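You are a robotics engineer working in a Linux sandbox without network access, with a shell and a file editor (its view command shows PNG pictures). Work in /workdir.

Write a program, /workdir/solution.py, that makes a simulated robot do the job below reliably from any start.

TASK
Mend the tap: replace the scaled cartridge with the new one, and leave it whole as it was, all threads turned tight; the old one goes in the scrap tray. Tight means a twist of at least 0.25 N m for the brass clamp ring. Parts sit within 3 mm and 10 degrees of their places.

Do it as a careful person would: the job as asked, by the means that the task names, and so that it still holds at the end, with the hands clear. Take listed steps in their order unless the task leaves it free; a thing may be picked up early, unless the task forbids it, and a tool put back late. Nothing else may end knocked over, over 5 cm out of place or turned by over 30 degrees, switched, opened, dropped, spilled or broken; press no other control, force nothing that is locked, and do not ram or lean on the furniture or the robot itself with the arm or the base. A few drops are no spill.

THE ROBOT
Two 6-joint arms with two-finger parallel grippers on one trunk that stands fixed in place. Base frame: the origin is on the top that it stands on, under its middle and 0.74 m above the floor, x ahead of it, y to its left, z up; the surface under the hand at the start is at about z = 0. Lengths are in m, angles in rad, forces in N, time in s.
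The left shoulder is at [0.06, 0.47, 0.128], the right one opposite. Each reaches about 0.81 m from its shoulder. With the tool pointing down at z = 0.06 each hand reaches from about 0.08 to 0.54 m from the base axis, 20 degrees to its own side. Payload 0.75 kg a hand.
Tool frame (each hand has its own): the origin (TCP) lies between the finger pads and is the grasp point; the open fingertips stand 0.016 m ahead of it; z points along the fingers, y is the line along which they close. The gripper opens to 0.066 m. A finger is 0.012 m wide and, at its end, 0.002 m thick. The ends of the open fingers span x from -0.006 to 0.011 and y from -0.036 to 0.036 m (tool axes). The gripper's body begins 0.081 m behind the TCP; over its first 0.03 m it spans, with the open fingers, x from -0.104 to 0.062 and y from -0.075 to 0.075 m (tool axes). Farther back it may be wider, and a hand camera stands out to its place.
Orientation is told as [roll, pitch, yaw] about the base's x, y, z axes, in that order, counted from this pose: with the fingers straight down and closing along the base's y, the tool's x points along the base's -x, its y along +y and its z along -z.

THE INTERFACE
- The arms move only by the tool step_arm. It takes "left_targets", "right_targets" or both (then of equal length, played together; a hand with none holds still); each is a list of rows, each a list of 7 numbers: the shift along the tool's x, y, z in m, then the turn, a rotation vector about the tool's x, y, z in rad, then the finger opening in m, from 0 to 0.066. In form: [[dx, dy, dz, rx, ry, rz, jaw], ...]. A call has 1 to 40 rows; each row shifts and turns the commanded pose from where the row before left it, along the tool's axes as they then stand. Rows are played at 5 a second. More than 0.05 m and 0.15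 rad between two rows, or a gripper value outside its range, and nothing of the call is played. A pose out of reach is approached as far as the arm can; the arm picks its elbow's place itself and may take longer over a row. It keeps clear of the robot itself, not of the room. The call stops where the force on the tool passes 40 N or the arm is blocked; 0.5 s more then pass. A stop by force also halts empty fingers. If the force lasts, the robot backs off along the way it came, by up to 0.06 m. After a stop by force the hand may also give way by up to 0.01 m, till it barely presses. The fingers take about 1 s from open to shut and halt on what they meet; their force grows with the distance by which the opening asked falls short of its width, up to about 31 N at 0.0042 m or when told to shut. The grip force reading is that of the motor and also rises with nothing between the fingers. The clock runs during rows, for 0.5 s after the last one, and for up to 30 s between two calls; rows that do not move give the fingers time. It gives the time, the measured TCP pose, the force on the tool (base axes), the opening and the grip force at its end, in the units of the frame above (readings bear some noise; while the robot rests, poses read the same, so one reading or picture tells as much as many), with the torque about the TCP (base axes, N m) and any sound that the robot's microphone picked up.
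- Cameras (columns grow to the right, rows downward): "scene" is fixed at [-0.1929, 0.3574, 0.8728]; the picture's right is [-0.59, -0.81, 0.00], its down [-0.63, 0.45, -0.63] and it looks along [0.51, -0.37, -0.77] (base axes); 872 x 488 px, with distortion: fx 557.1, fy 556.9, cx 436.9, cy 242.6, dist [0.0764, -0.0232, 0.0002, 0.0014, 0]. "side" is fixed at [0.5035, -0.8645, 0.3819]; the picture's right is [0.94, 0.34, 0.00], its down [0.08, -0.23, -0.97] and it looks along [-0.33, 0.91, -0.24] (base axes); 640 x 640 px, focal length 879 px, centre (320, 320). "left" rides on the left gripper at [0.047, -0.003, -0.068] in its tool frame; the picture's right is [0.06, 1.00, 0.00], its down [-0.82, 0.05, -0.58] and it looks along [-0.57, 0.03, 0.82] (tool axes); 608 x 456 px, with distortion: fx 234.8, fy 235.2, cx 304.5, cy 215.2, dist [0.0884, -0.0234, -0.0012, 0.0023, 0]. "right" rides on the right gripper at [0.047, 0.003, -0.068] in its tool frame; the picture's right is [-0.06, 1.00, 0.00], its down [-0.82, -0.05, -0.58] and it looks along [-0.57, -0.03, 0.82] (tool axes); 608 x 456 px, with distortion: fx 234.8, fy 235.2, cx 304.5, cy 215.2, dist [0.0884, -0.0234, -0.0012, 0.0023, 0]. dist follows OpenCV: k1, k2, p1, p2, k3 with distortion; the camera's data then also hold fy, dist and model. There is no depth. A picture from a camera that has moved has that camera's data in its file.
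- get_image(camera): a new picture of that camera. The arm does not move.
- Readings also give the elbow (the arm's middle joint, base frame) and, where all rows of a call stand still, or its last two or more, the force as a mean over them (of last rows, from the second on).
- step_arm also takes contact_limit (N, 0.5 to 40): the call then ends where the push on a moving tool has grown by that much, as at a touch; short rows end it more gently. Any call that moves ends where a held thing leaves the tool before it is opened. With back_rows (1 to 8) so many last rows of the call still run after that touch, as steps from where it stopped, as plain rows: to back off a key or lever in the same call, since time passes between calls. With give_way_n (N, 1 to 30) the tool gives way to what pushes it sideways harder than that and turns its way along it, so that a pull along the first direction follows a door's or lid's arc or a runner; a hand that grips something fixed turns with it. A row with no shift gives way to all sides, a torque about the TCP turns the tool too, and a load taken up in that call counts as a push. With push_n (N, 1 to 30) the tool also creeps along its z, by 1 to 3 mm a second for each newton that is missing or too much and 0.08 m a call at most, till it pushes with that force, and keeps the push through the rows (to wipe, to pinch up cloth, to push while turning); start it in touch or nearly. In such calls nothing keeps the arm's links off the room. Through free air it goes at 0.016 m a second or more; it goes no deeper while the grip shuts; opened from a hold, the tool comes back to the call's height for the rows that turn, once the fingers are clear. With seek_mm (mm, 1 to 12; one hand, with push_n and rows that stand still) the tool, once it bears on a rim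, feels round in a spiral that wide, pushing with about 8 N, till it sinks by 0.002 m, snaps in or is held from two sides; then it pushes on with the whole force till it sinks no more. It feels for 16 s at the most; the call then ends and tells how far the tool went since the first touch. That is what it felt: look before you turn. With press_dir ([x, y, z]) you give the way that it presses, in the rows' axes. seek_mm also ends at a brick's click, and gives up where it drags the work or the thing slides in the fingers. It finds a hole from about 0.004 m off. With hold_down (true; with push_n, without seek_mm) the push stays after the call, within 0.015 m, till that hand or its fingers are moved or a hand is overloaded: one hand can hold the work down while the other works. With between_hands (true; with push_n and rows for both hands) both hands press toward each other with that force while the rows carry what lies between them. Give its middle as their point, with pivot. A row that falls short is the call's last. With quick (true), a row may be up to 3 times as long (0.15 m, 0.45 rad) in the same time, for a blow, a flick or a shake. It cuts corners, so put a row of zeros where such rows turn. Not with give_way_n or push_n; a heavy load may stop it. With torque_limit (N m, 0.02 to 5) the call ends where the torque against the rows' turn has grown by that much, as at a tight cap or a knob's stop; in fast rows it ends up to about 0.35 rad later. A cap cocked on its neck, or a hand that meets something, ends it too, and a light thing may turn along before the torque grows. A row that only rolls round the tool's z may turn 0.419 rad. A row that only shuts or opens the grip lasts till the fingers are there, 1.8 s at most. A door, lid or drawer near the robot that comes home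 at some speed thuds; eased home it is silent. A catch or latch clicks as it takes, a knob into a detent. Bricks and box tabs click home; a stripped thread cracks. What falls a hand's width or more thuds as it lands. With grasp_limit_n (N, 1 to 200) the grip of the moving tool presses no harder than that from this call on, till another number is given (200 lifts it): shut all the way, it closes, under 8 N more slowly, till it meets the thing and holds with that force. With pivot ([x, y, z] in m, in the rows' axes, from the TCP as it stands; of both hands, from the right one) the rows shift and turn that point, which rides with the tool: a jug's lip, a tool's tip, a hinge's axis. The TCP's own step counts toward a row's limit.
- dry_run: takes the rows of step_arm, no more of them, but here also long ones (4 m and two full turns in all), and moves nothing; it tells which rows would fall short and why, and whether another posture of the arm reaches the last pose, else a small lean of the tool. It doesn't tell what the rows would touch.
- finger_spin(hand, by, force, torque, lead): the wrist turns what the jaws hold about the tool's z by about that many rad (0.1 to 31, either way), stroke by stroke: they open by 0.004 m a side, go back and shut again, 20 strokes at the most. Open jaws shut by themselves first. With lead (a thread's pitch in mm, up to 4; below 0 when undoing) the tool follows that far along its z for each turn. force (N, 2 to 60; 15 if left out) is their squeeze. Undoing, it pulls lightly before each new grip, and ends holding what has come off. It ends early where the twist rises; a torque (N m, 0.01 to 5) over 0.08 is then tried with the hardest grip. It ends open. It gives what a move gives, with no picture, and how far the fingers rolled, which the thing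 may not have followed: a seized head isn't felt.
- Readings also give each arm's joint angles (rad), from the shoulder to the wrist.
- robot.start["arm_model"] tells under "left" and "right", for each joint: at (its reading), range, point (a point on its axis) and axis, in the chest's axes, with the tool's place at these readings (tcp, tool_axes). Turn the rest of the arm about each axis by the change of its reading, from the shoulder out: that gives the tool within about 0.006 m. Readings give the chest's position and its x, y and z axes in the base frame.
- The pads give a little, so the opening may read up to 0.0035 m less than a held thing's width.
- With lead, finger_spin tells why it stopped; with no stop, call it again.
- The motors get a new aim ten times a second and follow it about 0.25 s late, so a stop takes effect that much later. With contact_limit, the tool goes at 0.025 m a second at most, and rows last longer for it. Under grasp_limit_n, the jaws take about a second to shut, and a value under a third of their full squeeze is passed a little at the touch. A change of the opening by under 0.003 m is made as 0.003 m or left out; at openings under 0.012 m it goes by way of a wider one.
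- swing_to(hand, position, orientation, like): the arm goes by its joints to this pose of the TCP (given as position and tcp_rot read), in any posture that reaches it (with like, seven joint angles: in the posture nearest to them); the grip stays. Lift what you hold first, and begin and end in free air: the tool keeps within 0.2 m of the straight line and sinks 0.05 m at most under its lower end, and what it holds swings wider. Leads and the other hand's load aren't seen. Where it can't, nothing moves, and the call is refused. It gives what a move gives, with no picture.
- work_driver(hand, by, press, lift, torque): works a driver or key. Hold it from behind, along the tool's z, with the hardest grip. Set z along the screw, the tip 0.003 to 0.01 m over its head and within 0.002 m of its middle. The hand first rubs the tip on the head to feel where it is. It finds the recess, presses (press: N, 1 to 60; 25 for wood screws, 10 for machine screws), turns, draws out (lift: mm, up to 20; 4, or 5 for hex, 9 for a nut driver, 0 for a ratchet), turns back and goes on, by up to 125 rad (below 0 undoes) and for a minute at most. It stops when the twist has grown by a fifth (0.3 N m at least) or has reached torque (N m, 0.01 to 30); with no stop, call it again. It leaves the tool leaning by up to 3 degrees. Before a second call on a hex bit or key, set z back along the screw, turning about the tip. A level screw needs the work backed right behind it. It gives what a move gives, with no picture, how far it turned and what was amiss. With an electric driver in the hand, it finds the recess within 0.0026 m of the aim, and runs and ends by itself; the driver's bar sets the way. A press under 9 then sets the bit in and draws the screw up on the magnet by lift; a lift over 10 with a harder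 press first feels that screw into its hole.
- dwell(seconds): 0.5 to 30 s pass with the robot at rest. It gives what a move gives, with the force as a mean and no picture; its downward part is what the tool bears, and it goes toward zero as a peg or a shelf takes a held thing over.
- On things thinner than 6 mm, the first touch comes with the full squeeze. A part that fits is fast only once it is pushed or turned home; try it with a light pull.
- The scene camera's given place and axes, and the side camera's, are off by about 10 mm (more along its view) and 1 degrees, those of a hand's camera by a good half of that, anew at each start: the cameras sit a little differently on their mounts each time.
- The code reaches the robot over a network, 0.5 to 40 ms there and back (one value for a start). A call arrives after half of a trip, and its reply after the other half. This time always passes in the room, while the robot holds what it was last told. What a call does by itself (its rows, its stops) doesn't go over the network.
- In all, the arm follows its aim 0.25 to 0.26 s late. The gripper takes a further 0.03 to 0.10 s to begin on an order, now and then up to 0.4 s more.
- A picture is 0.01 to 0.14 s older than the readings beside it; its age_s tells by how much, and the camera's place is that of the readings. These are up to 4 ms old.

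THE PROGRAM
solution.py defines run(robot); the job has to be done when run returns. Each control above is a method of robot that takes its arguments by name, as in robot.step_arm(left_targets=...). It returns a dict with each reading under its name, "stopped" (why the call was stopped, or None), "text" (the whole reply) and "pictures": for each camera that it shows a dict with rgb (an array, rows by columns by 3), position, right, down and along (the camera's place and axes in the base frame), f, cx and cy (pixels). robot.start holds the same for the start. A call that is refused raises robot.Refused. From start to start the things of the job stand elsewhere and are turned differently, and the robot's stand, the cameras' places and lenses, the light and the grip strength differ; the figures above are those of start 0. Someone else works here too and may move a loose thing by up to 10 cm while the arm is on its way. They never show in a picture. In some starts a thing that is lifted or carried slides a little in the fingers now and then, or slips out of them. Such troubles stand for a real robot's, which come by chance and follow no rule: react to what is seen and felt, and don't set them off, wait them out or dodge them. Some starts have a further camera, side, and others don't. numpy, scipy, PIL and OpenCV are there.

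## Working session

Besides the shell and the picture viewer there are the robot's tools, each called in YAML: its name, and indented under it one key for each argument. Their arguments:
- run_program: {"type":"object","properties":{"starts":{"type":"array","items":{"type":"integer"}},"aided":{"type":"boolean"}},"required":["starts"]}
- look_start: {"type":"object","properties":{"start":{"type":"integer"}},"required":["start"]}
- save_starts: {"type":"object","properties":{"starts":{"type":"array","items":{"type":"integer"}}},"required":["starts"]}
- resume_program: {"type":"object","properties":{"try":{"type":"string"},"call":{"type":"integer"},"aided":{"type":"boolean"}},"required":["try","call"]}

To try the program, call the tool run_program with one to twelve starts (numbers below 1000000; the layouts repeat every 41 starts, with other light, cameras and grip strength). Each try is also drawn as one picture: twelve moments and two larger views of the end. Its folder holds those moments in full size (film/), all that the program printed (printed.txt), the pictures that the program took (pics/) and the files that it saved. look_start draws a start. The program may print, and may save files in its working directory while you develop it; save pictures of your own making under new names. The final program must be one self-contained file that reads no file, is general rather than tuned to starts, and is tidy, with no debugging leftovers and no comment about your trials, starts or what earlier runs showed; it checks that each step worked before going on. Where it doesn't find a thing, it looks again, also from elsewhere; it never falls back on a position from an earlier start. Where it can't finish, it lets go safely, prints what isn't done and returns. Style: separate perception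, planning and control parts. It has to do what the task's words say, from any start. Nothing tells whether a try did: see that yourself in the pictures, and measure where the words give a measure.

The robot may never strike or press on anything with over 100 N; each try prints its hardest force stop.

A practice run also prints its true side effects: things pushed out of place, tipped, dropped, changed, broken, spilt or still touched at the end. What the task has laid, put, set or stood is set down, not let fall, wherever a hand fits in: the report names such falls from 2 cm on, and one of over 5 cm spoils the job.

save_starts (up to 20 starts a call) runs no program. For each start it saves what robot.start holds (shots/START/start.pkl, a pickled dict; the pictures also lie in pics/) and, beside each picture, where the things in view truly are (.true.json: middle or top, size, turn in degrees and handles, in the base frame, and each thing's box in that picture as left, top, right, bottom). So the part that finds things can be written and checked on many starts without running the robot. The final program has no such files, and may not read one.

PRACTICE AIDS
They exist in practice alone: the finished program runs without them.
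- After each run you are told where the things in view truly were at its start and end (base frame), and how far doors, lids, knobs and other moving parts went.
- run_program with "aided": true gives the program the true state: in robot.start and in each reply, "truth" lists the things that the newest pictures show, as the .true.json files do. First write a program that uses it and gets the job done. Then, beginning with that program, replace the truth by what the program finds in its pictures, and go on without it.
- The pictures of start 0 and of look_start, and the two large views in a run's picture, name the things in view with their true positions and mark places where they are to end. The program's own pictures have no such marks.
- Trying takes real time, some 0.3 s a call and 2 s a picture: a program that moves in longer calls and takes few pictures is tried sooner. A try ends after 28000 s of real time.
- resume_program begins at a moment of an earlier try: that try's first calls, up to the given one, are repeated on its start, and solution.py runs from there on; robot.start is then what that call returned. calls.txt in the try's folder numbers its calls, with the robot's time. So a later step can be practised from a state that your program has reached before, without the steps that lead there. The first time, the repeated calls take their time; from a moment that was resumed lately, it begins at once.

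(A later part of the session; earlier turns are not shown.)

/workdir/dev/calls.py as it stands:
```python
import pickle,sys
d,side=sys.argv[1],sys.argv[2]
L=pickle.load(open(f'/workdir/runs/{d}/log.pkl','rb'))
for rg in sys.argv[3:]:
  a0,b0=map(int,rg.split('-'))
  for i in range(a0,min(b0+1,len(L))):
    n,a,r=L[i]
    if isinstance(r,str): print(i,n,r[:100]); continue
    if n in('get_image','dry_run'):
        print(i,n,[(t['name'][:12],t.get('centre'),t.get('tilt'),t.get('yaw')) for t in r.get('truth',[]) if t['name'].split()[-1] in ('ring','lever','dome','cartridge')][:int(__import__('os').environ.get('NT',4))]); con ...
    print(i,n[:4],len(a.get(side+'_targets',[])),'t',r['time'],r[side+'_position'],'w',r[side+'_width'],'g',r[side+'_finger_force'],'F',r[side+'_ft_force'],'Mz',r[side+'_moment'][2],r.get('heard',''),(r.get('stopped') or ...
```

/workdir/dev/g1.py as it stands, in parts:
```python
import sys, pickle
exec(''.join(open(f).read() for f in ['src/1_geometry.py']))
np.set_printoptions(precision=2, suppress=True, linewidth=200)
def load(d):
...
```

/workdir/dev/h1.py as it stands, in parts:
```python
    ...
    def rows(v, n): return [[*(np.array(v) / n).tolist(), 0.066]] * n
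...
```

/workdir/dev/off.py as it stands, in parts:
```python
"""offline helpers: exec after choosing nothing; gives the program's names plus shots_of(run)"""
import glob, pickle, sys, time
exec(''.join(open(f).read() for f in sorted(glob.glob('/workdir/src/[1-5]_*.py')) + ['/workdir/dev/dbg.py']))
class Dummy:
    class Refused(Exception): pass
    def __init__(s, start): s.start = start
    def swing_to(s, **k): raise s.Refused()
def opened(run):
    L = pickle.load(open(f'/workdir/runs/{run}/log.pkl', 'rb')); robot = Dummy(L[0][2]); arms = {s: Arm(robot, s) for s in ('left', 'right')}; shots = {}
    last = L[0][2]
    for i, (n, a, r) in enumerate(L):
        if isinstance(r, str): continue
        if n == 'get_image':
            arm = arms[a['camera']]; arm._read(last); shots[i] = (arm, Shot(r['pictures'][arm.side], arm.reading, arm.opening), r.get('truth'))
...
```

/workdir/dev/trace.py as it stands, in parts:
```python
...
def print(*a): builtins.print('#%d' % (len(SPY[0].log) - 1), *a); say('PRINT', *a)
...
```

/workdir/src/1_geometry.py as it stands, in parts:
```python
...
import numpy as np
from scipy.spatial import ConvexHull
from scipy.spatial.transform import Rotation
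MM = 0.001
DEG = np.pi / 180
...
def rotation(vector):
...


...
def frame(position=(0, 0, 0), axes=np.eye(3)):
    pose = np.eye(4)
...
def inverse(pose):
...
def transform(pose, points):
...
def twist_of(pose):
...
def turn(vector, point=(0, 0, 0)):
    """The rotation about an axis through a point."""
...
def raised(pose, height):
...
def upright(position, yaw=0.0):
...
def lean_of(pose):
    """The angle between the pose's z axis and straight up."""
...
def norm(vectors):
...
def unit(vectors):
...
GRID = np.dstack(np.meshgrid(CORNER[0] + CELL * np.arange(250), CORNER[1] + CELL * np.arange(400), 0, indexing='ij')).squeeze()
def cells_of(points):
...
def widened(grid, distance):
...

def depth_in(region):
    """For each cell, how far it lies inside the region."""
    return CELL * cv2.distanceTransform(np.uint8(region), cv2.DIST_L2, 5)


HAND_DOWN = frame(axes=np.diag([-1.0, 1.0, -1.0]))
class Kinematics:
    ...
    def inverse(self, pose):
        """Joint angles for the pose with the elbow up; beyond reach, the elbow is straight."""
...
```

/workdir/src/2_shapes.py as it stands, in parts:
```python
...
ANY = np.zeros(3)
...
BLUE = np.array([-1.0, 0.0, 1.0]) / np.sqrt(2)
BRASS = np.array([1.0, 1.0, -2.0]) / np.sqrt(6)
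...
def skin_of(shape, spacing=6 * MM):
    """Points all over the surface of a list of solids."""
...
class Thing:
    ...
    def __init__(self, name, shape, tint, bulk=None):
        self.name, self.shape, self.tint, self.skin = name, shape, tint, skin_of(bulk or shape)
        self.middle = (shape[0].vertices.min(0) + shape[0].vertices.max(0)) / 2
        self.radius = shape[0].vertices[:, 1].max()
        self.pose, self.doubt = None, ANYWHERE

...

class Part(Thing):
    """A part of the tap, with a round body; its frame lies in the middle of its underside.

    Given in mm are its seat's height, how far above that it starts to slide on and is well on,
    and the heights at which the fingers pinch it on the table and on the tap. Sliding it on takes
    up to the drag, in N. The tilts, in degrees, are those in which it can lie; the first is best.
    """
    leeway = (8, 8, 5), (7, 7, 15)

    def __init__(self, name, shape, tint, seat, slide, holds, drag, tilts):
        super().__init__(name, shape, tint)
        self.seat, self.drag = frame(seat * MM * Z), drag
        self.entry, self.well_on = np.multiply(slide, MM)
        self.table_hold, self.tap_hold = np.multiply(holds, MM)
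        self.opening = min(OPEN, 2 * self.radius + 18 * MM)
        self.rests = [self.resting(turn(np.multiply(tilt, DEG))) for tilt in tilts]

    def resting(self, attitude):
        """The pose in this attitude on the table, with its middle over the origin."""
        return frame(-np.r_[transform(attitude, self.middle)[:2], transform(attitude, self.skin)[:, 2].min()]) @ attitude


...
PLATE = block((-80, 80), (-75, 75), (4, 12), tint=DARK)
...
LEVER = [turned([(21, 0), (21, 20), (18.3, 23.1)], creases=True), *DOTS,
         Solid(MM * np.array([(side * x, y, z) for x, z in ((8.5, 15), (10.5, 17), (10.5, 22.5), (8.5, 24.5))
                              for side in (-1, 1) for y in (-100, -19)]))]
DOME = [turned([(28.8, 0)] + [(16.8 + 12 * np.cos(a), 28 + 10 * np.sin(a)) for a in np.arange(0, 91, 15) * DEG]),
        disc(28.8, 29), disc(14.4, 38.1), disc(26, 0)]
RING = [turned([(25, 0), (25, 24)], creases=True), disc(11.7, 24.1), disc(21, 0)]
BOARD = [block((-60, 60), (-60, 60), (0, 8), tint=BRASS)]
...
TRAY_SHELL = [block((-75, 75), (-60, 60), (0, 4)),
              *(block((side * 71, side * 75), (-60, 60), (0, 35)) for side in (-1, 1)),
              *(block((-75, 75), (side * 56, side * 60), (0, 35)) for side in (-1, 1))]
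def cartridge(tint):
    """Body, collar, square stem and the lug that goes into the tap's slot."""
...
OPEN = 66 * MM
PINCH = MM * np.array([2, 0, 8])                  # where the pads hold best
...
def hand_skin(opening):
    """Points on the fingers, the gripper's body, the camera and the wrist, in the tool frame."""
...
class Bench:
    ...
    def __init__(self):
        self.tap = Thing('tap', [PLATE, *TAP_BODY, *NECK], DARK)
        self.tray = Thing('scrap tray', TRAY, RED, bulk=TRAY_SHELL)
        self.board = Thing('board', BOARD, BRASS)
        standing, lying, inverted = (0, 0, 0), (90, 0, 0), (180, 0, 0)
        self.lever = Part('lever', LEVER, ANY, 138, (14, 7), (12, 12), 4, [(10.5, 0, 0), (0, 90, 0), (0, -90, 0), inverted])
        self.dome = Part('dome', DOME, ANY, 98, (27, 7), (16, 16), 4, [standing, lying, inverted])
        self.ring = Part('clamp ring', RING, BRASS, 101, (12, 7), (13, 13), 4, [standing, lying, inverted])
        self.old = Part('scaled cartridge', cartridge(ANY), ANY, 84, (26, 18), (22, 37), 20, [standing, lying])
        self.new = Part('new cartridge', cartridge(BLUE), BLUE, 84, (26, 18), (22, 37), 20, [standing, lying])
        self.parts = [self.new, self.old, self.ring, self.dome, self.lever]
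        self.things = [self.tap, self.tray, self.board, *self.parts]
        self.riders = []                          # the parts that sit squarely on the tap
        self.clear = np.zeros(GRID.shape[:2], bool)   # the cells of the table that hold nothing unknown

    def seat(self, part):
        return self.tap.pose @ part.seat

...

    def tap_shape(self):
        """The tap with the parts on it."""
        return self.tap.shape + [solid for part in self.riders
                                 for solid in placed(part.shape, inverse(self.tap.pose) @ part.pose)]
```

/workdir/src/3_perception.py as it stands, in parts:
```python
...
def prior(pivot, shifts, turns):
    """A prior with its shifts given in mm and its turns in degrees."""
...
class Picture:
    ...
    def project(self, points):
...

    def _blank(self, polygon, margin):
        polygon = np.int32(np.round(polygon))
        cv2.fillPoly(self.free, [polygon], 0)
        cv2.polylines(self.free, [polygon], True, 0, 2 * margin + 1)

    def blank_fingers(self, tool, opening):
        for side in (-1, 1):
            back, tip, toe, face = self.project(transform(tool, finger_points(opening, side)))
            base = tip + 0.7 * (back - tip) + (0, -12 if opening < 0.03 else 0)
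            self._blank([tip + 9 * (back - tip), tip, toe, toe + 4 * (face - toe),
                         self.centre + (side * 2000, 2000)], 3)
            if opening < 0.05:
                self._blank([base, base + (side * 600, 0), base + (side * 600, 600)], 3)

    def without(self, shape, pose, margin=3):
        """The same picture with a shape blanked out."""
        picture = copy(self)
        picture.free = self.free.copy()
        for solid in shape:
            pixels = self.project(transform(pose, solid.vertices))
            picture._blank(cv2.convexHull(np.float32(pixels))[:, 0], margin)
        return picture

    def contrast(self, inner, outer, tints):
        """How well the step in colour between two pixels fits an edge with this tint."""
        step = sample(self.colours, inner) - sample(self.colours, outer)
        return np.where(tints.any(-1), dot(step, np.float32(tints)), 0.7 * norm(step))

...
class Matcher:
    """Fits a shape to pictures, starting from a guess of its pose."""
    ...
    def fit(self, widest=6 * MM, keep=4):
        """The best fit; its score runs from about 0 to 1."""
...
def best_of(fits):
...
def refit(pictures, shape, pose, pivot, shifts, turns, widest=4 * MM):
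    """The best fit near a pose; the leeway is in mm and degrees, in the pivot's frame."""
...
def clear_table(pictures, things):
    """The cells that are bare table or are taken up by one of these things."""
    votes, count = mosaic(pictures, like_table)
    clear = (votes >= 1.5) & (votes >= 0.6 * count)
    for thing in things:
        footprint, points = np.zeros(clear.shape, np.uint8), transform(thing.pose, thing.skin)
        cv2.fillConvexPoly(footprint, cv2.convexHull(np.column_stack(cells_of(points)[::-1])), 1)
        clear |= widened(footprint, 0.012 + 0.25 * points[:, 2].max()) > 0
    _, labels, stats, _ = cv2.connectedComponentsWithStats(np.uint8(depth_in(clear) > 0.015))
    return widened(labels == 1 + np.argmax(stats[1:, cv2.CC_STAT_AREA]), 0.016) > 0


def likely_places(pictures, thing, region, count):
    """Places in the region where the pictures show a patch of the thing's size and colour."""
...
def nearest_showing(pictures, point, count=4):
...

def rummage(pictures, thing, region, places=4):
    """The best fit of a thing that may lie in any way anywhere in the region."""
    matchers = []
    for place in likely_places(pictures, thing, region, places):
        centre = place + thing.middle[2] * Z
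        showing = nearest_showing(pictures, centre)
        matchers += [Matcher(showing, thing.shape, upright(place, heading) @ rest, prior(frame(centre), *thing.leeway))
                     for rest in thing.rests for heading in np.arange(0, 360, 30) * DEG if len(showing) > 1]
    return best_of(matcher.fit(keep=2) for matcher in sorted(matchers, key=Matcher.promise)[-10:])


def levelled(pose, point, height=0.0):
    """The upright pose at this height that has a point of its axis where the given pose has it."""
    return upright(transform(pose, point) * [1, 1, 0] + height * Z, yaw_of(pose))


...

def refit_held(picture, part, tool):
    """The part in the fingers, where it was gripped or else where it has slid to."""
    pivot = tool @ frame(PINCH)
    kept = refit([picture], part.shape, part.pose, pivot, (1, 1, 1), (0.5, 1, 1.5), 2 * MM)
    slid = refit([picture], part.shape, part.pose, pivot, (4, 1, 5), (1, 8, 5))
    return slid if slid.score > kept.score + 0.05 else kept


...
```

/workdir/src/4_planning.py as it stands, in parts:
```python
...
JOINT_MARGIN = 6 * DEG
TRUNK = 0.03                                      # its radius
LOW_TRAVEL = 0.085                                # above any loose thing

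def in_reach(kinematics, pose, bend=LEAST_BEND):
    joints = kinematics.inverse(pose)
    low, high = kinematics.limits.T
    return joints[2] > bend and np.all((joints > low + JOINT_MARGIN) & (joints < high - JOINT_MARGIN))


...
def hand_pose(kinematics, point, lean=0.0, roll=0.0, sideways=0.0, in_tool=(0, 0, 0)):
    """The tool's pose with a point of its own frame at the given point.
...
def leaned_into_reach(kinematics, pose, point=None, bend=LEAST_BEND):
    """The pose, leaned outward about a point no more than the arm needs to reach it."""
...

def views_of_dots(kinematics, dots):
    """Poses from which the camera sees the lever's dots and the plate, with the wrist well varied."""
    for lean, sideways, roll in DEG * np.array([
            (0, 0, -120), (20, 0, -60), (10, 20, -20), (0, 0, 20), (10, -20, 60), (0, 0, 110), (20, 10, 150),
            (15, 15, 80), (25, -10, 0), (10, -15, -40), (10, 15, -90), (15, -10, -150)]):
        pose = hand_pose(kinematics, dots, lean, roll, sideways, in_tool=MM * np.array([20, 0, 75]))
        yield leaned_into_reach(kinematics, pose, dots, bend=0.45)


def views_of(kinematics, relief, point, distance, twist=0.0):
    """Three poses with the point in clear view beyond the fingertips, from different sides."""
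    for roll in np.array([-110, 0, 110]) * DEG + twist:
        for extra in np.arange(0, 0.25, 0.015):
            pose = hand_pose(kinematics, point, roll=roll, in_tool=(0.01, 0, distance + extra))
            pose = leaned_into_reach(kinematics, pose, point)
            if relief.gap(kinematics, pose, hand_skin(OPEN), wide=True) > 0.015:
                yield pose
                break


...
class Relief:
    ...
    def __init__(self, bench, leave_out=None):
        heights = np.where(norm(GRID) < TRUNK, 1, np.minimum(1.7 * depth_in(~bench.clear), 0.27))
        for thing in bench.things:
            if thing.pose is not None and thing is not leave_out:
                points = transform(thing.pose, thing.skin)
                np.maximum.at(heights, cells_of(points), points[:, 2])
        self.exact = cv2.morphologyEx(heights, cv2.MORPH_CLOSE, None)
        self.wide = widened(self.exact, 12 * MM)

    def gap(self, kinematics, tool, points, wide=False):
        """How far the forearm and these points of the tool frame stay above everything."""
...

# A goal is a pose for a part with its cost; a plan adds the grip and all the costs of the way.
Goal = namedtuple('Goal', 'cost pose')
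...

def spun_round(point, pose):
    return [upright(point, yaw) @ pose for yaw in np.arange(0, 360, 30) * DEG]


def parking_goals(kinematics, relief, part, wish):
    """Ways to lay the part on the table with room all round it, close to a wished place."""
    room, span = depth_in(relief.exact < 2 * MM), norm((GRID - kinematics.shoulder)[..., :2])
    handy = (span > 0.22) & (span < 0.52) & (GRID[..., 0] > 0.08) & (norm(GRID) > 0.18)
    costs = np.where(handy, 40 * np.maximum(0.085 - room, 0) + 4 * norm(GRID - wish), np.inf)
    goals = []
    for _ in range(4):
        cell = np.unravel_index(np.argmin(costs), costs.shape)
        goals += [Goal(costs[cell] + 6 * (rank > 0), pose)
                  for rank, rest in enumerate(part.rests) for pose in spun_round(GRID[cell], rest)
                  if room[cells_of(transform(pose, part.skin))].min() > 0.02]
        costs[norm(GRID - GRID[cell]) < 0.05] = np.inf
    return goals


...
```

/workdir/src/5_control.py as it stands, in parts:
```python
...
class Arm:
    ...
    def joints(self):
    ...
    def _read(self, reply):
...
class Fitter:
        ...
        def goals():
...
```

View /workdir/pics/i1.png

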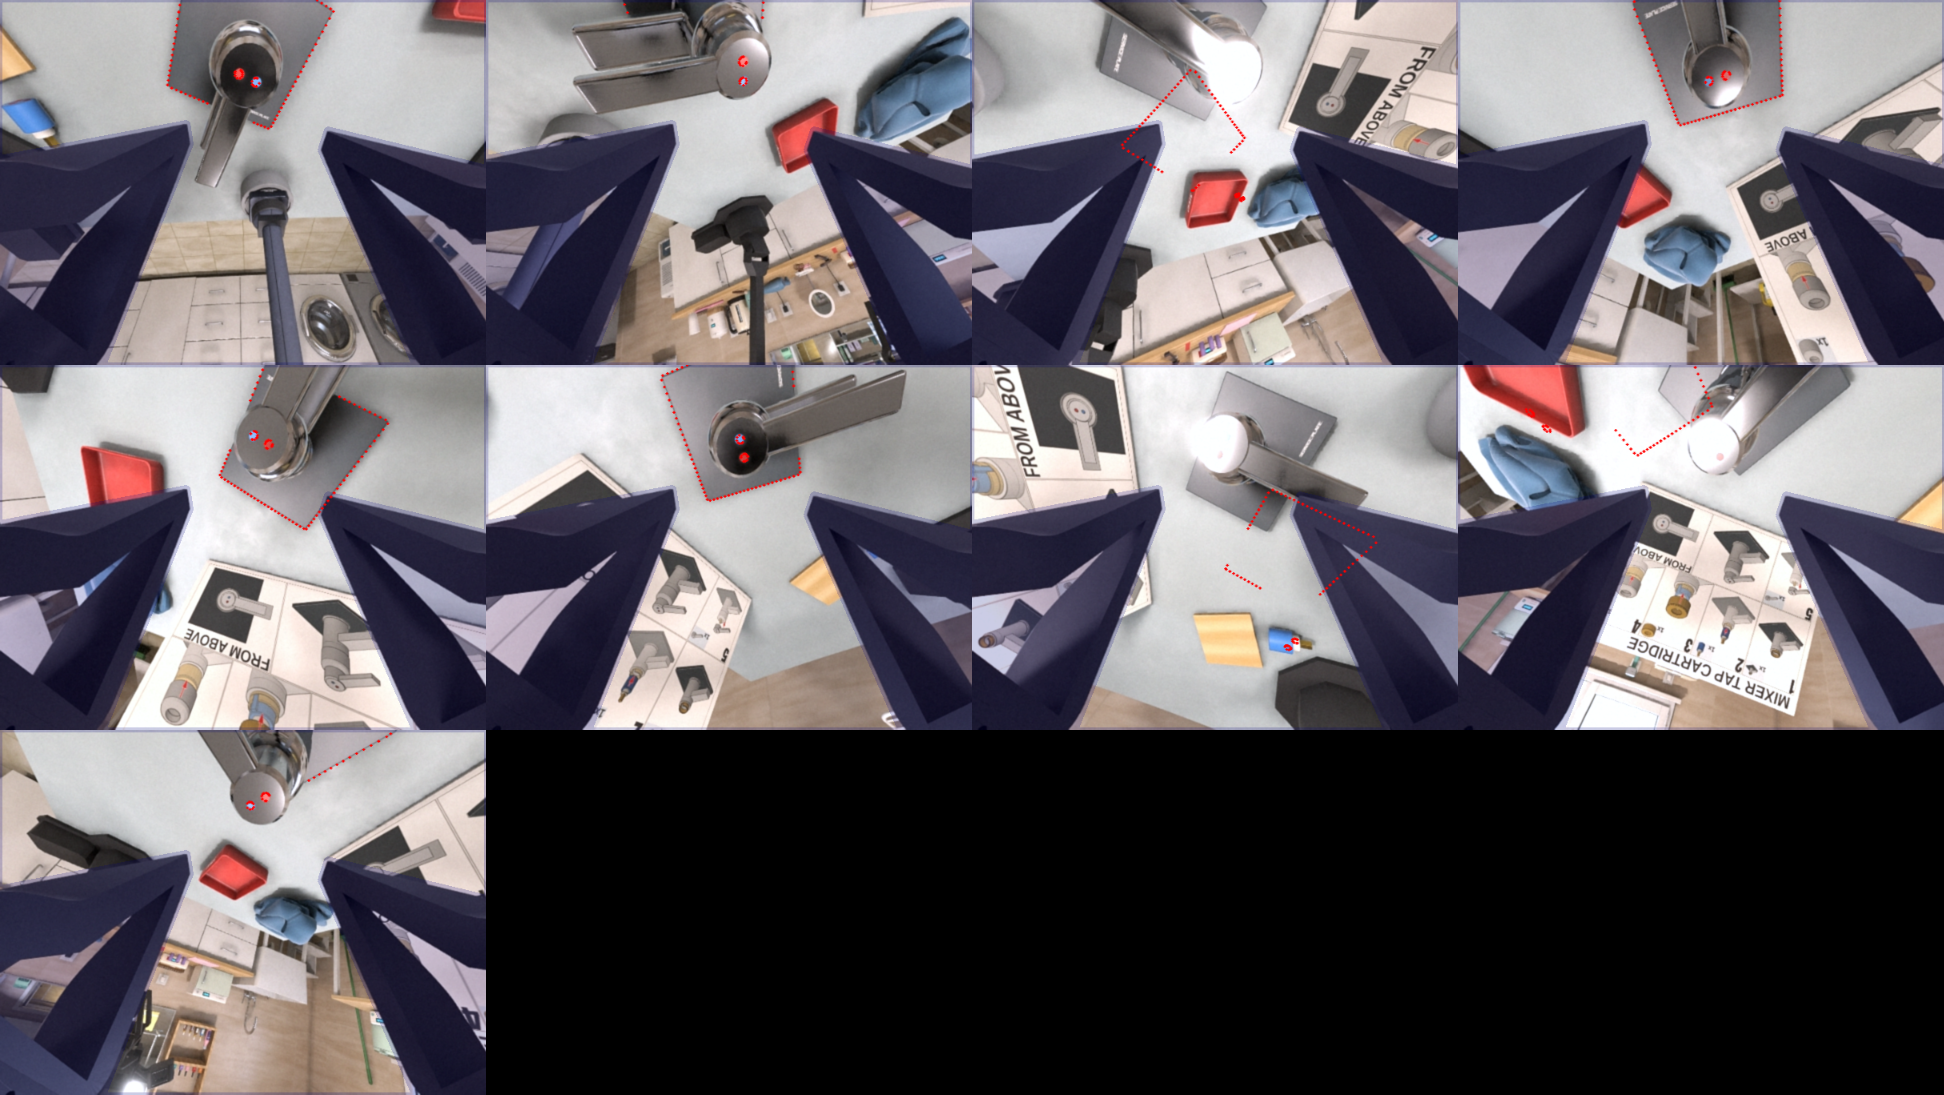

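```bash
cd /workdir && sed -n 100,135p runs/019_start3/dev.txt | cut -c1-330; python dev/calls.py 019_start3 left 524-531 | cut -c1-200; python - <<'EOF'
import pickle
L=pickle.load(open('/workdir/runs/019_start3/log.pkl','rb'))
for i in range(524,531):
    if 'reach' in L[i][2]['text']: print(L[i][2]['text'])
print(L[0][2]['arm_model']['left']['range'])
EOF
```

```text
#455    STOP step_arm stopped in row 2 (right hand): the force on the tool passed its limit at 40 N (the reading []
#456    press F=12 in tap [[ 0.1  0.  20.3] mm, lean [0.1 0.1], yaw 0.0] w 0.0337 Fz 7.2
#457    press F=12 in tap [[ 1.2  0.3 22.2] mm, lean [-0.2  0. ], yaw 0.0] w 0.0337 Fz -20.7
#458    press F=12 in tap [[ 0.  -0.6 27.2] mm, lean [ 0.3 -0. ], yaw 0.0] w 0.0337 Fz -6.7
#459    press F=12 in tap [[ 0.1  1.4 33.8] mm, lean [ 0.5 -0. ], yaw -0.0] w 0.0337 Fz -7.4
#461   STOP step_arm stopped in row 7 (right hand): the held thing left the tool; the commanded pose is now the []
#461   HEARD thud
#462  PRINT Trouble: the scaled cartridge slipped out of the fingers.
#464  scrap scaled cartridge t=873
#464   _search scaled cartridge 0.14 t=873
#473     rummage scaled cartridge 0.54 moved [ -25.8   53.9 -125.7] yaw -9.2 tilt 0.8 lean 0.6 yaw -144.3 | true@473 [0.282, -0.091, 0.034] d=[ 2 -1 -2] yaw -143.0 tilt 0 2.1s
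#473   _study scaled cartridge t=888
#485     study scaled cartridge 0.48 moved [ 0.1 -0.7  0.7] yaw -0.4 tilt 0.6 lean 0.0 yaw -144.7 | true@485 [0.282, -0.091, 0.034] d=[ 2 -1 -1] yaw -143.0 tilt 0 0.3s
#485   take scaled cartridge right 0.08 lean 0 roll -20
#489    refit_thing scaled cartridge 0.56 moved [ 0.1 -0.1  0.2] yaw -0.4 tilt 0.2 lean 0.2 yaw -145.2 | true@489 [0.282, -0.091, 0.034] d=[ 2 -2 -1] yaw -143.0 tilt 0 0.0s
#495    refit_thing scaled cartridge 0.45 moved [ 0.1 -0.2  0.1] yaw -2.0 tilt 0.5 lean 0.4 yaw -147.2 | true@495 [0.282, -0.091, 0.034] d=[ 2 -2 -1] yaw -143.0 tilt 0 0.1s
#498    pinch scaled cartridge 0.0337 force 31.3
#502    refit_held scaled cartridge 0.38 moved [-0.  -0.1  0.6] yaw 0.8 tilt 0.6 lean 0.7 yaw -179.4 | true@502 [0.341, -0.224, 0.127] d=[ 0 -3  0] yaw -176.0 tilt 1 0.1s
#502    refit_thing scrap tray 0.75 moved [ 0.9 -0.3  0. ] yaw -0.1 tilt 0.0 lean 0.1 yaw 82.8 | true@502 [0.314, -0.257, 0.018] d=[-1 -2 -2] yaw -96.0 tilt 0 0.0s
#502   _set_down right . t=934
#505     press F=0 in tap [[239.1 192.2 -79.6] mm, lean [ 0.3 -0.2], yaw -64.6] w 0.0337 Fz 13.8
#509     refit_thing scaled cartridge 0.52 moved [-0.3 -0.2 -0.2] yaw 0.7 tilt 0.1 lean 0.1 yaw -179.3 | true@509 [0.313, -0.256, 0.038] d=[ 0 -2  0] yaw -176.0 tilt 0 0.0s
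#509  fit new cartridge t=941
#509   _slide_on new cartridge t=941
#509    _study new cartridge t=941
#523      study new cartridge 0.57 moved [ 0.9 -0.5 -0.1] yaw 177.7 tilt 1.0 lean 90.1 yaw 102.8 | true@523 [0.151, 0.339, 0.017] d=[ 6 -3  0] yaw 96.0 tilt 90 0.6s
#523    take new cartridge
#523    park new cartridge t=967
#523     take new cartridge left 7.88 lean 40 roll -45
#528      refit_thing new cartridge 0.49 moved [-0.8 -1.3 -0.6] yaw 0.2 tilt 0.4 lean 89.9 yaw 102.6 | true@528 [0.151, 0.339, 0.017] d=[ 6 -4 -1] yaw 96.0 tilt 90 0.1s
#529     STOP step_arm  ["left hand out of reach, approached as far as the arm can: row 1 (row 1: the arm would meet the robot's body; short by 0.013 m and 0.017 rad)"]
#530  PRINT Trouble: the left arm was stopped on its way.
#530  fit new cartridge t=981
#530   _slide_on new cartridge t=981
#530    take new cartridge
#530    park new cartridge t=981
524 step 3 t 969.4 [0.1765, 0.3553, 0.1225] w 0.0524 g 0.1 F [-0.4, -0.8, -8.2] Mz 0.06  
525 step 40 t 978.0 [0.1416, 0.3302, 0.1274] w 0.0524 g 0.1 F [1.4, -1.0, 4.7] Mz 0.0  
526 step 1 t 978.7 [0.1416, 0.3304, 0.1273] w 0.0524 g 0.0 F [2.2, -1.6, 4.2] Mz 0.03  
527 step 6 t 980.4 [0.1415, 0.3259, 0.0645] w 0.0524 g 0.0 F [0.4, -4.4, 9.6] Mz 0.24  
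528 get_image [('new cartridg', [0.151, 0.339, 0.017], 90, 96.0), ('chrome dome', [0.264, 0.215, 0.019], 0, -90.0), ('chrome lever', [0.135, 0.185, 0.009], 10, -30.0), ('scaled cartr', [0.313, -0.256,
529 step 4 t 981.2 [0.1418, 0.3256, 0.0637] w 0.0524 g 0.1 F [-2.1, -5.3, 9.9] Mz 0.3  
530 swin 0 t 981.9 [0.1417, 0.3256, 0.0636] w 0.0524 g 0.1 F [-0.3, -1.3, 5.5] Mz 0.37  
531 step 5 t 983.7 [0.1424, 0.3286, 0.1135] w 0.0524 g 0.1 F [-1.4, -0.2, -9.6] Mz -0.17  
time: 981.2
left_position: [0.1418, 0.3256, 0.0637]
left_tcp_rot: [-0.241, 0.725, 3.031]
left_ft_force: [-2.1, -5.3, 9.9]
left_moment: [0.46, 0.09, 0.3]
left_width: 0.0524
left_finger_force: 0.1
left_joint angles: [1.852, -0.241, 0.0, 2.658, -0.677, 1.25, -0.913]
left_elbow: [0.0642, 0.4831, 0.4339]
left hand out of reach, approached as far as the arm can: row 1 (row 1: the arm would meet the robot's body; short by 0.013 m and 0.017 rad)
right_position: [0.2618, -0.4204, 0.3212]
right_tcp_rot: [-0.04, -0.016, 0.288]
right_ft_force: [-1.2, -0.6, -0.8]
right_moment: [0.07, -0.05, 0.01]
right_width: 0.0527
right_finger_force: 0.0
right_joint angles: [0.279, -0.457, 0.0, 1.698, -0.042, 1.885, -0.023]
right_elbow: [-0.016, -0.492, 0.4231]
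left joints allow a turn about the tool's z of: [0.175, -0.524]
chest position: [-0.0, 0.0, 0.128]
chest axes: [[1.0, 0.0, 0.0], [0.0, 1.0, 0.0], [0.0, 0.0, 1.0]]
stops so far: 1, the hardest at 40 N
[[-3.05433, 3.05433], [-1.81514, 1.22173], [0.0, 0.0], [0.03491, 3.10669], [-3.05433, 3.05433], [-1.8326, 2.19911], [-3.05433, 3.05433]]
```

```bash
cd /workdir && cat > dev/sheet.py <<'EOF'
import sys, glob, cv2, numpy as np
fs=[f for p in sys.argv[2:] for f in sorted(glob.glob(p))]; W=int(sys.argv[1]); rows=[[]]; w=0
for f in fs:
    im=cv2.imread(f); cv2.putText(im,f.split('/')[-2][4:]+' '+f.split('/')[-1][:-4],(3,14),0,0.45,(0,255,255),1,cv2.LINE_AA)
    if w+im.shape[1]>W and rows[-1]: rows.append([]); w=0
    rows[-1].append(im); w+=im.shape[1]
H=[np.hstack(r) for r in rows]; W=max(h.shape[1] for h in H)
cv2.imwrite('/workdir/pics/sheet.jpg',np.vstack([np.pad(h,((0,0),(0,W-h.shape[1]),(0,0))) for h in H]),[1,90])
EOF
python dev/sheet.py 1800 'runs/019_start8/*thing_dome*' 'runs/019_start15/*thing_dome*' 'runs/019_start3/*thing_dome*' 'runs/019_start8/*held_dome*' 'runs/019_start8/*thing_lever*' 'runs/019_start15/*thing_lever*'; grep -h "thing dome" runs/019_start{8,15,3}/dev.txt | cut -c1-150
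```

```text
#135      refit_thing dome 0.30 moved [ 0.2  2.  -2.9] yaw -0.5 tilt 0.3 lean 0.3 yaw -30.5 | true@135 [0.128, -0.204, 0.019] d=[ 0  2 -3] yaw -29.0 t
#553     refit_thing dome 0.35 moved [ 0.7 -0.1 -1.8] yaw 0.1 tilt 0.6 lean 0.9 yaw -30.5 | true@553 [0.128, -0.204, 0.019] d=[ 0  2 -5] yaw -29.0 til
#560     refit_thing dome 0.32 moved [-0.   0.   2.6] yaw 0.1 tilt 0.4 lean 0.9 yaw -30.3 | true@560 [0.128, -0.204, 0.019] d=[ 0  2 -2] yaw -29.0 til
#184      refit_thing dome 0.35 moved [-0.5  1.3 -0.4] yaw 0.1 tilt 0.3 lean 0.3 yaw -89.9 | true@184 [0.389, -0.145, 0.019] d=[ 0 -1  0] yaw -89.0 ti
#517     refit_thing dome 0.39 moved [ 0.1  0.4 -1. ] yaw 0.7 tilt 0.3 lean 0.6 yaw -89.2 | true@517 [0.389, -0.145, 0.019] d=[ 0 -1 -1] yaw -89.0 til
#524     refit_thing dome 0.50 moved [-0.8 -1.6  2.4] yaw -0.6 tilt 0.3 lean 0.3 yaw -89.7 | true@524 [0.389, -0.145, 0.019] d=[-1 -3  1] yaw -89.0 ti
#349      refit_thing dome 0.52 moved [ 0.5  0.1 -0.8] yaw 0.2 tilt 0.4 lean 0.4 yaw -89.8 | true@349 [0.264, 0.215, 0.019] d=[ 6 -3 -1] yaw -90.0 til
```

View /workdir/pics/sheet.jpg

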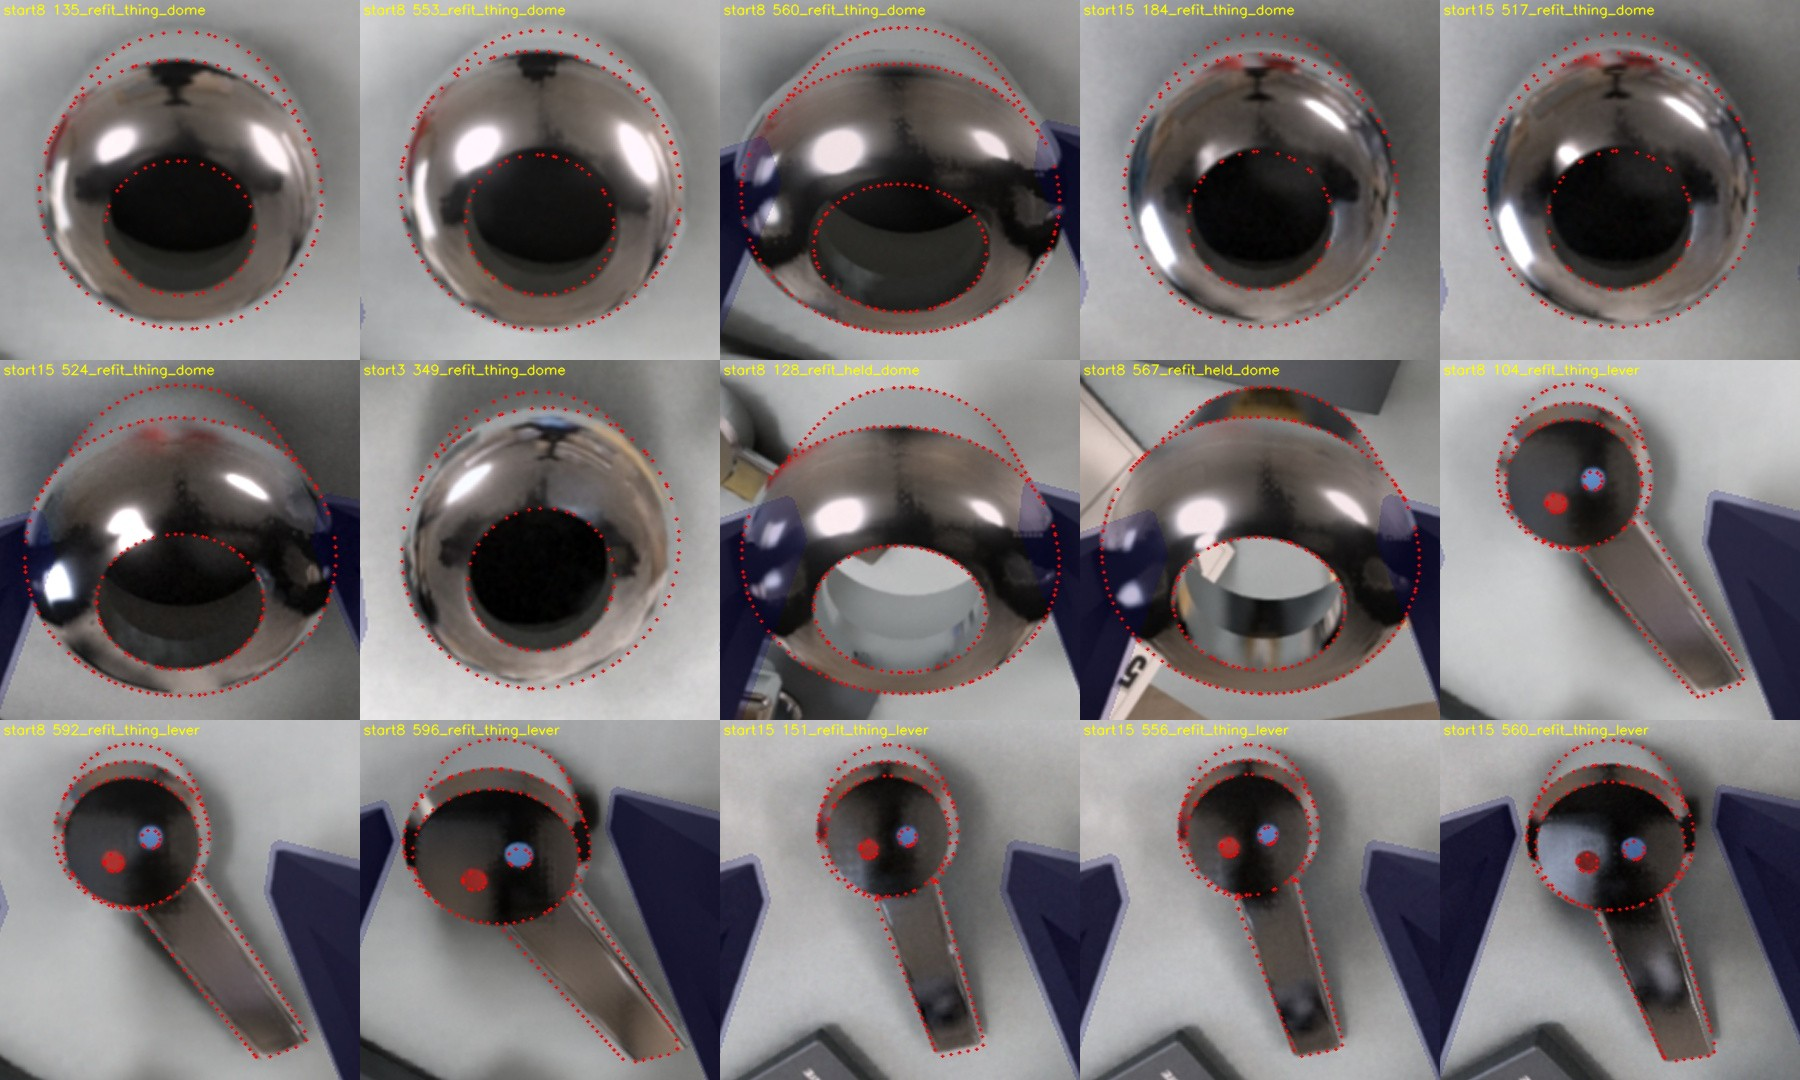

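```bash
cd /workdir && cp -r src /workdir/dev/src_v019 && cat > dev/i2.py <<'EOF'
exec(open('/workdir/dev/off.py').read())
L, arms, shots = opened('019_start3'); arm=arms['left']; arm._read(L[529][2]); P=transform(arm.pose,hand_skin(0.053))
d=norm((P-arm.kinematics.shoulder)[:,:2]); k=np.argsort(d)[:5]; print(d[k],P[k]); low=P[:,2]<0.17; print(d[low].min(), arm.kinematics.shoulder)
import scipy; print(scipy.__version__)
EOF
python dev/i2.py
```

```text
[0.0811 0.0834 0.0844 0.0846 0.0851] [[0.0543 0.3891 0.1094]
 [0.0706 0.3873 0.1239]
 [0.0508 0.3861 0.1056]
 [0.0519 0.3858 0.1268]
 [0.0594 0.385  0.1334]]
0.08113235641272004 [0.0598 0.47   0.128 ]
1.16.1
```

```bash
cd /workdir && python - <<'EOF'
def sub(path, pairs):
    s=open(path).read()
    for a,b in pairs:
        if isinstance(a,tuple):
            i=s.index(a[0]); j=s.index(a[1],i) if a[1] else len(s); s=s[:i]+b+s[j:]
        else:
            assert s.count(a)==1,(s.count(a),a); s=s.replace(a,b)
    open(path,'w').write(s)
open('dev/sub.py','w').write('''def sub(path, pairs):
    s=open(path).read()
    for a,b in pairs:
        if isinstance(a,tuple):
            i=s.index(a[0]); j=s.index(a[1],i) if a[1] else len(s); s=s[:i]+b+s[j:]
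        else:
            assert s.count(a)==1,(s.count(a),a); s=s.replace(a,b)
    open(path,'w').write(s)
''')
sub('src/1_geometry.py',[("from scipy.spatial import ConvexHull","from scipy.spatial import ConvexHull, KDTree"),
("""def depth_in(region):""","""def footprint(points):
    \"\"\"The cells under the hull of some points.\"\"\"
    cells = np.zeros(GRID.shape[:2], np.uint8)
    return cv2.fillConvexPoly(cells, cv2.convexHull(np.column_stack(cells_of(points)[::-1])), 1) > 0


def depth_in(region):""")])
sub('src/2_shapes.py',[
(("class Part(Thing):","    def resting("),'''class Part(Thing):
    """A part of the tap, with a round body; its frame lies in the middle of its underside.

    Given in mm are its seat's height, how far above that it starts to slide on and is well on,
    and the heights at which the fingers pinch it on the table and on the tap. The forces, in N,
    are the most that it takes to slide it on and to pull it off. The tilts, in degrees, are those
    in which it can lie; the first is best.
    """
    leeway = (8, 8, 5), (7, 7, 15)

    def __init__(self, name, shape, tint, seat, slide, holds, forces, tilts, handle=()):
        super().__init__(name, shape, tint)
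        self.seat, self.handle = frame(seat * MM * Z), handle
        self.entry, self.well_on = np.multiply(slide, MM)
        self.table_hold, self.tap_hold = np.multiply(holds, MM)
        self.drag, self.pull = forces
        self.rests = [self.resting(turn(np.multiply(tilt, DEG))) for tilt in tilts]

'''),
("""DOME = [turned""","""# Where the handle can be pinched: a frame whose y axis goes through it, and its width that way.
HANDLE = [(frame(MM * np.array([0, -48, 20]), rotation(quarter * np.pi / 2 * Y)) @ turn(np.pi / 2 * Z), width * MM)
          for quarter, width in enumerate((21, 9.5, 21, 9.5))]
DOME = [turned"""),
(("        self.lever = Part(","        self.parts ="),'''        self.lever = Part('lever', LEVER, ANY, 138, (14, 7), (12, 12), (4, 24),
                          [(10.5, 0, 0), (0, 90, 0), (0, -90, 0), inverted], HANDLE)
        self.dome = Part('dome', DOME, ANY, 98, (27, 7), (16, 16), (4, 24), [standing, lying, inverted])
        self.ring = Part('clamp ring', RING, BRASS, 101, (12, 7), (13, 13), (4, 8), [standing, lying, inverted])
        self.old, self.new = (Part(name, cartridge(tint), tint, 84, (26, 18), (22, 37), (20, 28), [standing, lying])
                              for name, tint in (('scaled cartridge', ANY), ('new cartridge', BLUE)))
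'''),
("""hold nothing unknown
""","""hold nothing unknown
        self.shoulders = []
        self.snags = []                           # the tool's poses at which a grip went wrong
"""),
("""    def tap_shape(self):""","""    def floor(self):
        \"\"\"For each cell, the height at which a part would lie there.\"\"\"
        heights = np.zeros(GRID.shape[:2])
        for thing, solid in ((self.board, BOARD[0]), (self.tray, TRAY_SHELL[0]), (self.tap, PLATE)):
            if thing.pose is not None:
                heights[footprint(transform(thing.pose, solid.vertices))] = solid.vertices[:, 2].max()
        return heights

    def tap_shape(self):"""),
("""        self.name, self.shape, self.tint, self.skin = name, shape, tint, skin_of(bulk or shape)
""","""        self.name, self.shape, self.tint, self.bulk = name, shape, tint, bulk or shape
        self.skin = skin_of(self.bulk)
"""),
])
sub('src/3_perception.py',[
(("    def _blank(self, polygon","    def blank_fingers"),'''    def _blank(self, polygon, margin, filled=True):
        polygon = np.int32(np.round(polygon))
        cv2.polylines(self.free, [polygon], True, 0, 2 * margin + 1)
        if filled:
            cv2.fillPoly(self.free, [polygon], 0)

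'''),
(('''        """The same picture with a shape blanked out."""''',"    def contrast"),'''        """The same picture with a shape blanked out; of flat solids on the table, only the rims."""
        picture = copy(self)
        picture.free = self.free.copy()
        for solid in shape:
            points = transform(pose, solid.vertices)
            picture._blank(cv2.convexHull(np.float32(self.project(points)))[:, 0], margin, points[:, 2].max() > 15 * MM)
        return picture

    def without_others(self, things, sought):
        picture = self
        for thing in things:
            if thing is not sought and thing.pose is not None:
                picture = picture.without(thing.bulk, thing.pose)
        return picture

'''),
(("        footprint, points = np.zeros(clear","    _, labels"),'''        points = transform(thing.pose, thing.skin)
        clear |= widened(footprint(points), 0.012 + 0.25 * points[:, 2].max()) > 0
'''),
(("def rummage(","def levelled"),'''def rummage(pictures, thing, region, floor=np.zeros(GRID.shape[:2]), count=4):
    """The best fit of a thing that may lie in any way anywhere in the region."""
    places = [place + floor[cells_of(place)] * Z for place in likely_places(pictures, thing, region, count)]
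    views = [(place, nearest_showing(pictures, place + thing.middle[2] * Z)) for place in places]
    fits = []
    for rest in thing.rests:
        pivot = frame(transform(rest, thing.middle))
        matchers = [Matcher(showing, thing.shape, upright(place, heading) @ rest, prior(frame(place) @ pivot, *thing.leeway))
                    for place, showing in views if len(showing) > 1 for heading in np.arange(0, 360, 30) * DEG]
        fits += [matcher.fit(keep=2) for matcher in sorted(matchers, key=Matcher.promise)[-max(4, 10 // len(thing.rests)):]]
    return best_of(fits)


def refit_on_axis(pictures, part, seat):
    """A part that may have fallen back onto the tap."""
    guesses = [raised(seat, height) for height in np.arange(0, part.entry + 20 * MM, 8 * MM)]
    return best_of(refit(pictures, part.shape, guess, guess @ frame(part.middle), (3, 3, 4), (5, 5, 8)) for guess in guesses)


'''),
("""def refit_held(""","""def refit_offered(pictures, part):
    \"\"\"A part that the other hand holds out.\"\"\"
    return refit(pictures, part.shape, part.pose, frame(part.centre), (3, 3, 3), (2, 2, 2))


def refit_held("""),
])
sub('src/4_planning.py',[
("""TRUNK = 0.03                                      # its radius
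""","""TRUNK, SHOULDER = 0.03, 0.09                      # their radii
MEETING = np.array([0.22, 0, 0.3])                # where one hand passes a part to the other
"""),
("""    return joints[2] > bend and np.all((joints > low + JOINT_MARGIN) & (joints < high - JOINT_MARGIN))""",
"""    return (joints[2] > bend and abs(joints[3]) < 110 * DEG and joints[4] > 20 * DEG
            and np.all((joints > low + JOINT_MARGIN) & (joints < high - JOINT_MARGIN)))"""),
(("def views_of_dots","def views_of("),'''def views_of_tap(kinematics, tap, attempt):
    """Poses from which the camera sees the lever's dots and the plate, with the wrist well varied."""
    point = transform(tap, 0.11 * Z)
    for lean, sideways, roll in DEG * np.array([
            (0, 0, -120), (15, 0, -60), (10, 18, -20), (0, 0, 20), (10, -18, 60), (0, 0, 110), (20, 10, 145),
            (15, 15, 80), (-10, -10, 0), (10, -15, -40), (10, 15, -90), (15, -10, -145),
            (20, -15, 120), (0, 10, 45), (20, 5, -110), (0, -10, -75)]):
        pose = hand_pose(kinematics, point, lean, roll * (1 - 0.1 * attempt), sideways, in_tool=MM * np.array([12, 0, 135]))
        yield leaned_into_reach(kinematics, pose, point, bend=0.45)


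'''),
("""        for thing in bench.things:
            if thing.pose is not None and thing is not leave_out:""","""        for shoulder in bench.shoulders:
            heights[norm((GRID - shoulder)[..., :2]) < SHOULDER] = 0.27
        for thing in bench.things:
            if thing.pose is not None and thing is not leave_out:"""),
("""        self.wide = widened(self.exact, 12 * MM)
""","""        self.wide, self.snags = widened(self.exact, 12 * MM), bench.snags
"""),
(("# A goal is a pose for a part","def spun_round"),'''class Grip(namedtuple('Grip', 'cost pose width')):
    """The tool's pose in a part's frame, and the part's width between the fingers."""

    @property
    def opening(self):
        return min(OPEN, self.width + 18 * MM)

    @property
    def skin(self):
        return hand_skin(self.opening)


# A goal is a pose for a part with its cost; a plan adds the grip and all the costs of the way.
Goal = namedtuple('Goal', 'cost pose')
Plan = namedtuple('Plan', 'cost grip pose')


def cheapest(options):
    return min(options, key=lambda option: option.cost, default=Plan(np.inf, None, None))


def grips_round(part, site, width, cost):
    """The grips that close along the y axis of a frame in the part."""
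    for pitch in np.arange(-180, 180, 10) * DEG:
        pose = site @ turn(pitch * Y) @ HAND_DOWN @ frame(-PINCH)
        x, y, z = transform(inverse(pose), part.skin).T
        bulge = np.abs(y[(np.abs(x - PINCH[0]) < 11 * MM) & (z < 17 * MM)]).max() - width / 2
        if bulge < 4 * MM and z.min() > -55 * MM:
            yield Grip(cost + (bulge > 0.5 * MM) + 8 * max(x.max() - part.radius, 0) + 3 * np.abs(y).max(), pose, width)


@cache
def body_grips(part, hold):
    return [grip for azimuth in np.arange(0, 360, 15) * DEG
            for grip in grips_round(part, upright(hold * Z, azimuth), 2 * part.radius, 0)]


@cache
def all_grips(part, hold):
    return body_grips(part, hold) + [grip for site, width in part.handle for grip in grips_round(part, site, width, 2)]


def slant(tool):
    """The cost of the tool's lean; it counts double where the fingers do not close level."""
    return (lean_of(tool @ HAND_DOWN)**2 + tool[2, 1]**2) / (30 * DEG)**2


def strain(kinematics, relief, tool, points):
    """The cost of holding the tool there; it is infinite out of reach or too close to something."""
    if not (in_reach(kinematics, tool) and in_reach(kinematics, raised(tool, 35 * MM))
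            and relief.gap(kinematics, tool, points) > 1.5 * MM):
        return np.inf
    snags = sum(norm(twist_of(inverse(tool) @ snag) * np.repeat([25, 1], 3)) < 0.5 for snag in relief.snags)
    cramped = relief.gap(kinematics, tool, points, wide=True) < 0
    return slant(tool) + 0.06 * kinematics.inverse(tool)[5]**2 + 0.5 * cramped + snags


def plan_delivery(kinematics, relief, grip, goals, bound=np.inf):
    """The cheapest goal for a part in this grip, if any costs less than the bound."""
    best = Plan(bound, None, None)
    for cost, pose in goals:
        if cost + slant(pose @ grip.pose) < min(best.cost, 20):
            best = cheapest([best, Plan(cost + strain(kinematics, relief, pose @ grip.pose, grip.skin), grip, pose)])
    return best


def plan_transfer(kinematics, relief, part, grips, goals, most_lean=60 * DEG):
    """The cheapest grip that takes the part from where it is to one of the goals."""
    best = cheapest([])
    for grip in sorted(grips, key=lambda grip: grip.cost + slant(part.pose @ grip.pose)):
        if grip.cost + slant(part.pose @ grip.pose) >= min(best.cost, 7):
            break
        ends = [goal for goal in goals if lean_of(goal.pose @ grip.pose @ HAND_DOWN) <= most_lean]
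        cost = grip.cost + strain(kinematics, relief, part.pose @ grip.pose, grip.skin) if ends else np.inf
        if cost < best.cost:
            plan = plan_delivery(kinematics, relief, grip, ends, best.cost - cost)
            best = best if plan.grip is None else plan._replace(cost=cost + plan.cost)
    return best


def plan_handover(giver, taker, part, held):
    """A pose in mid-air at which the taker gets a grip on the part that can stand it up."""
    hand, across = KDTree(transform(held.pose, held.skin)), unit(taker.shoulder - giver.shoulder)
    best = cheapest([])
    for grip in body_grips(part, part.table_hold):
        cost = grip.cost + slant(part.rests[0] @ grip.pose)
        if cost > 3 or hand.query(transform(grip.pose, grip.skin))[0].min() < 9 * MM:
            continue
        facing = Rotation.align_vectors([across], [(held.pose - grip.pose)[:3, 2]])[0].as_matrix()
        for spin in np.arange(0, 360, 15) * DEG:
            pose = frame(MEETING, rotation(spin * across) @ facing) @ frame(-part.middle)
            hands = (giver, pose @ held.pose), (taker, pose @ grip.pose)
            total = cost + 0.15 * sum(slant(tool) for _, tool in hands)
            if total < best.cost and all(in_reach(arm, tool @ frame(-back * Z)) for arm, tool in hands for back in (0, 0.1)):
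                best = Plan(total, grip, pose)
    return best


'''),
("def parking_goals(kinematics, relief, part, wish):","def parking_goals(kinematics, relief, part, rests, wish):"),
("for rank, rest in enumerate(part.rests) for pose","for rank, rest in enumerate(rests) for pose"),
])
EOF
```

```text
(no output)
```

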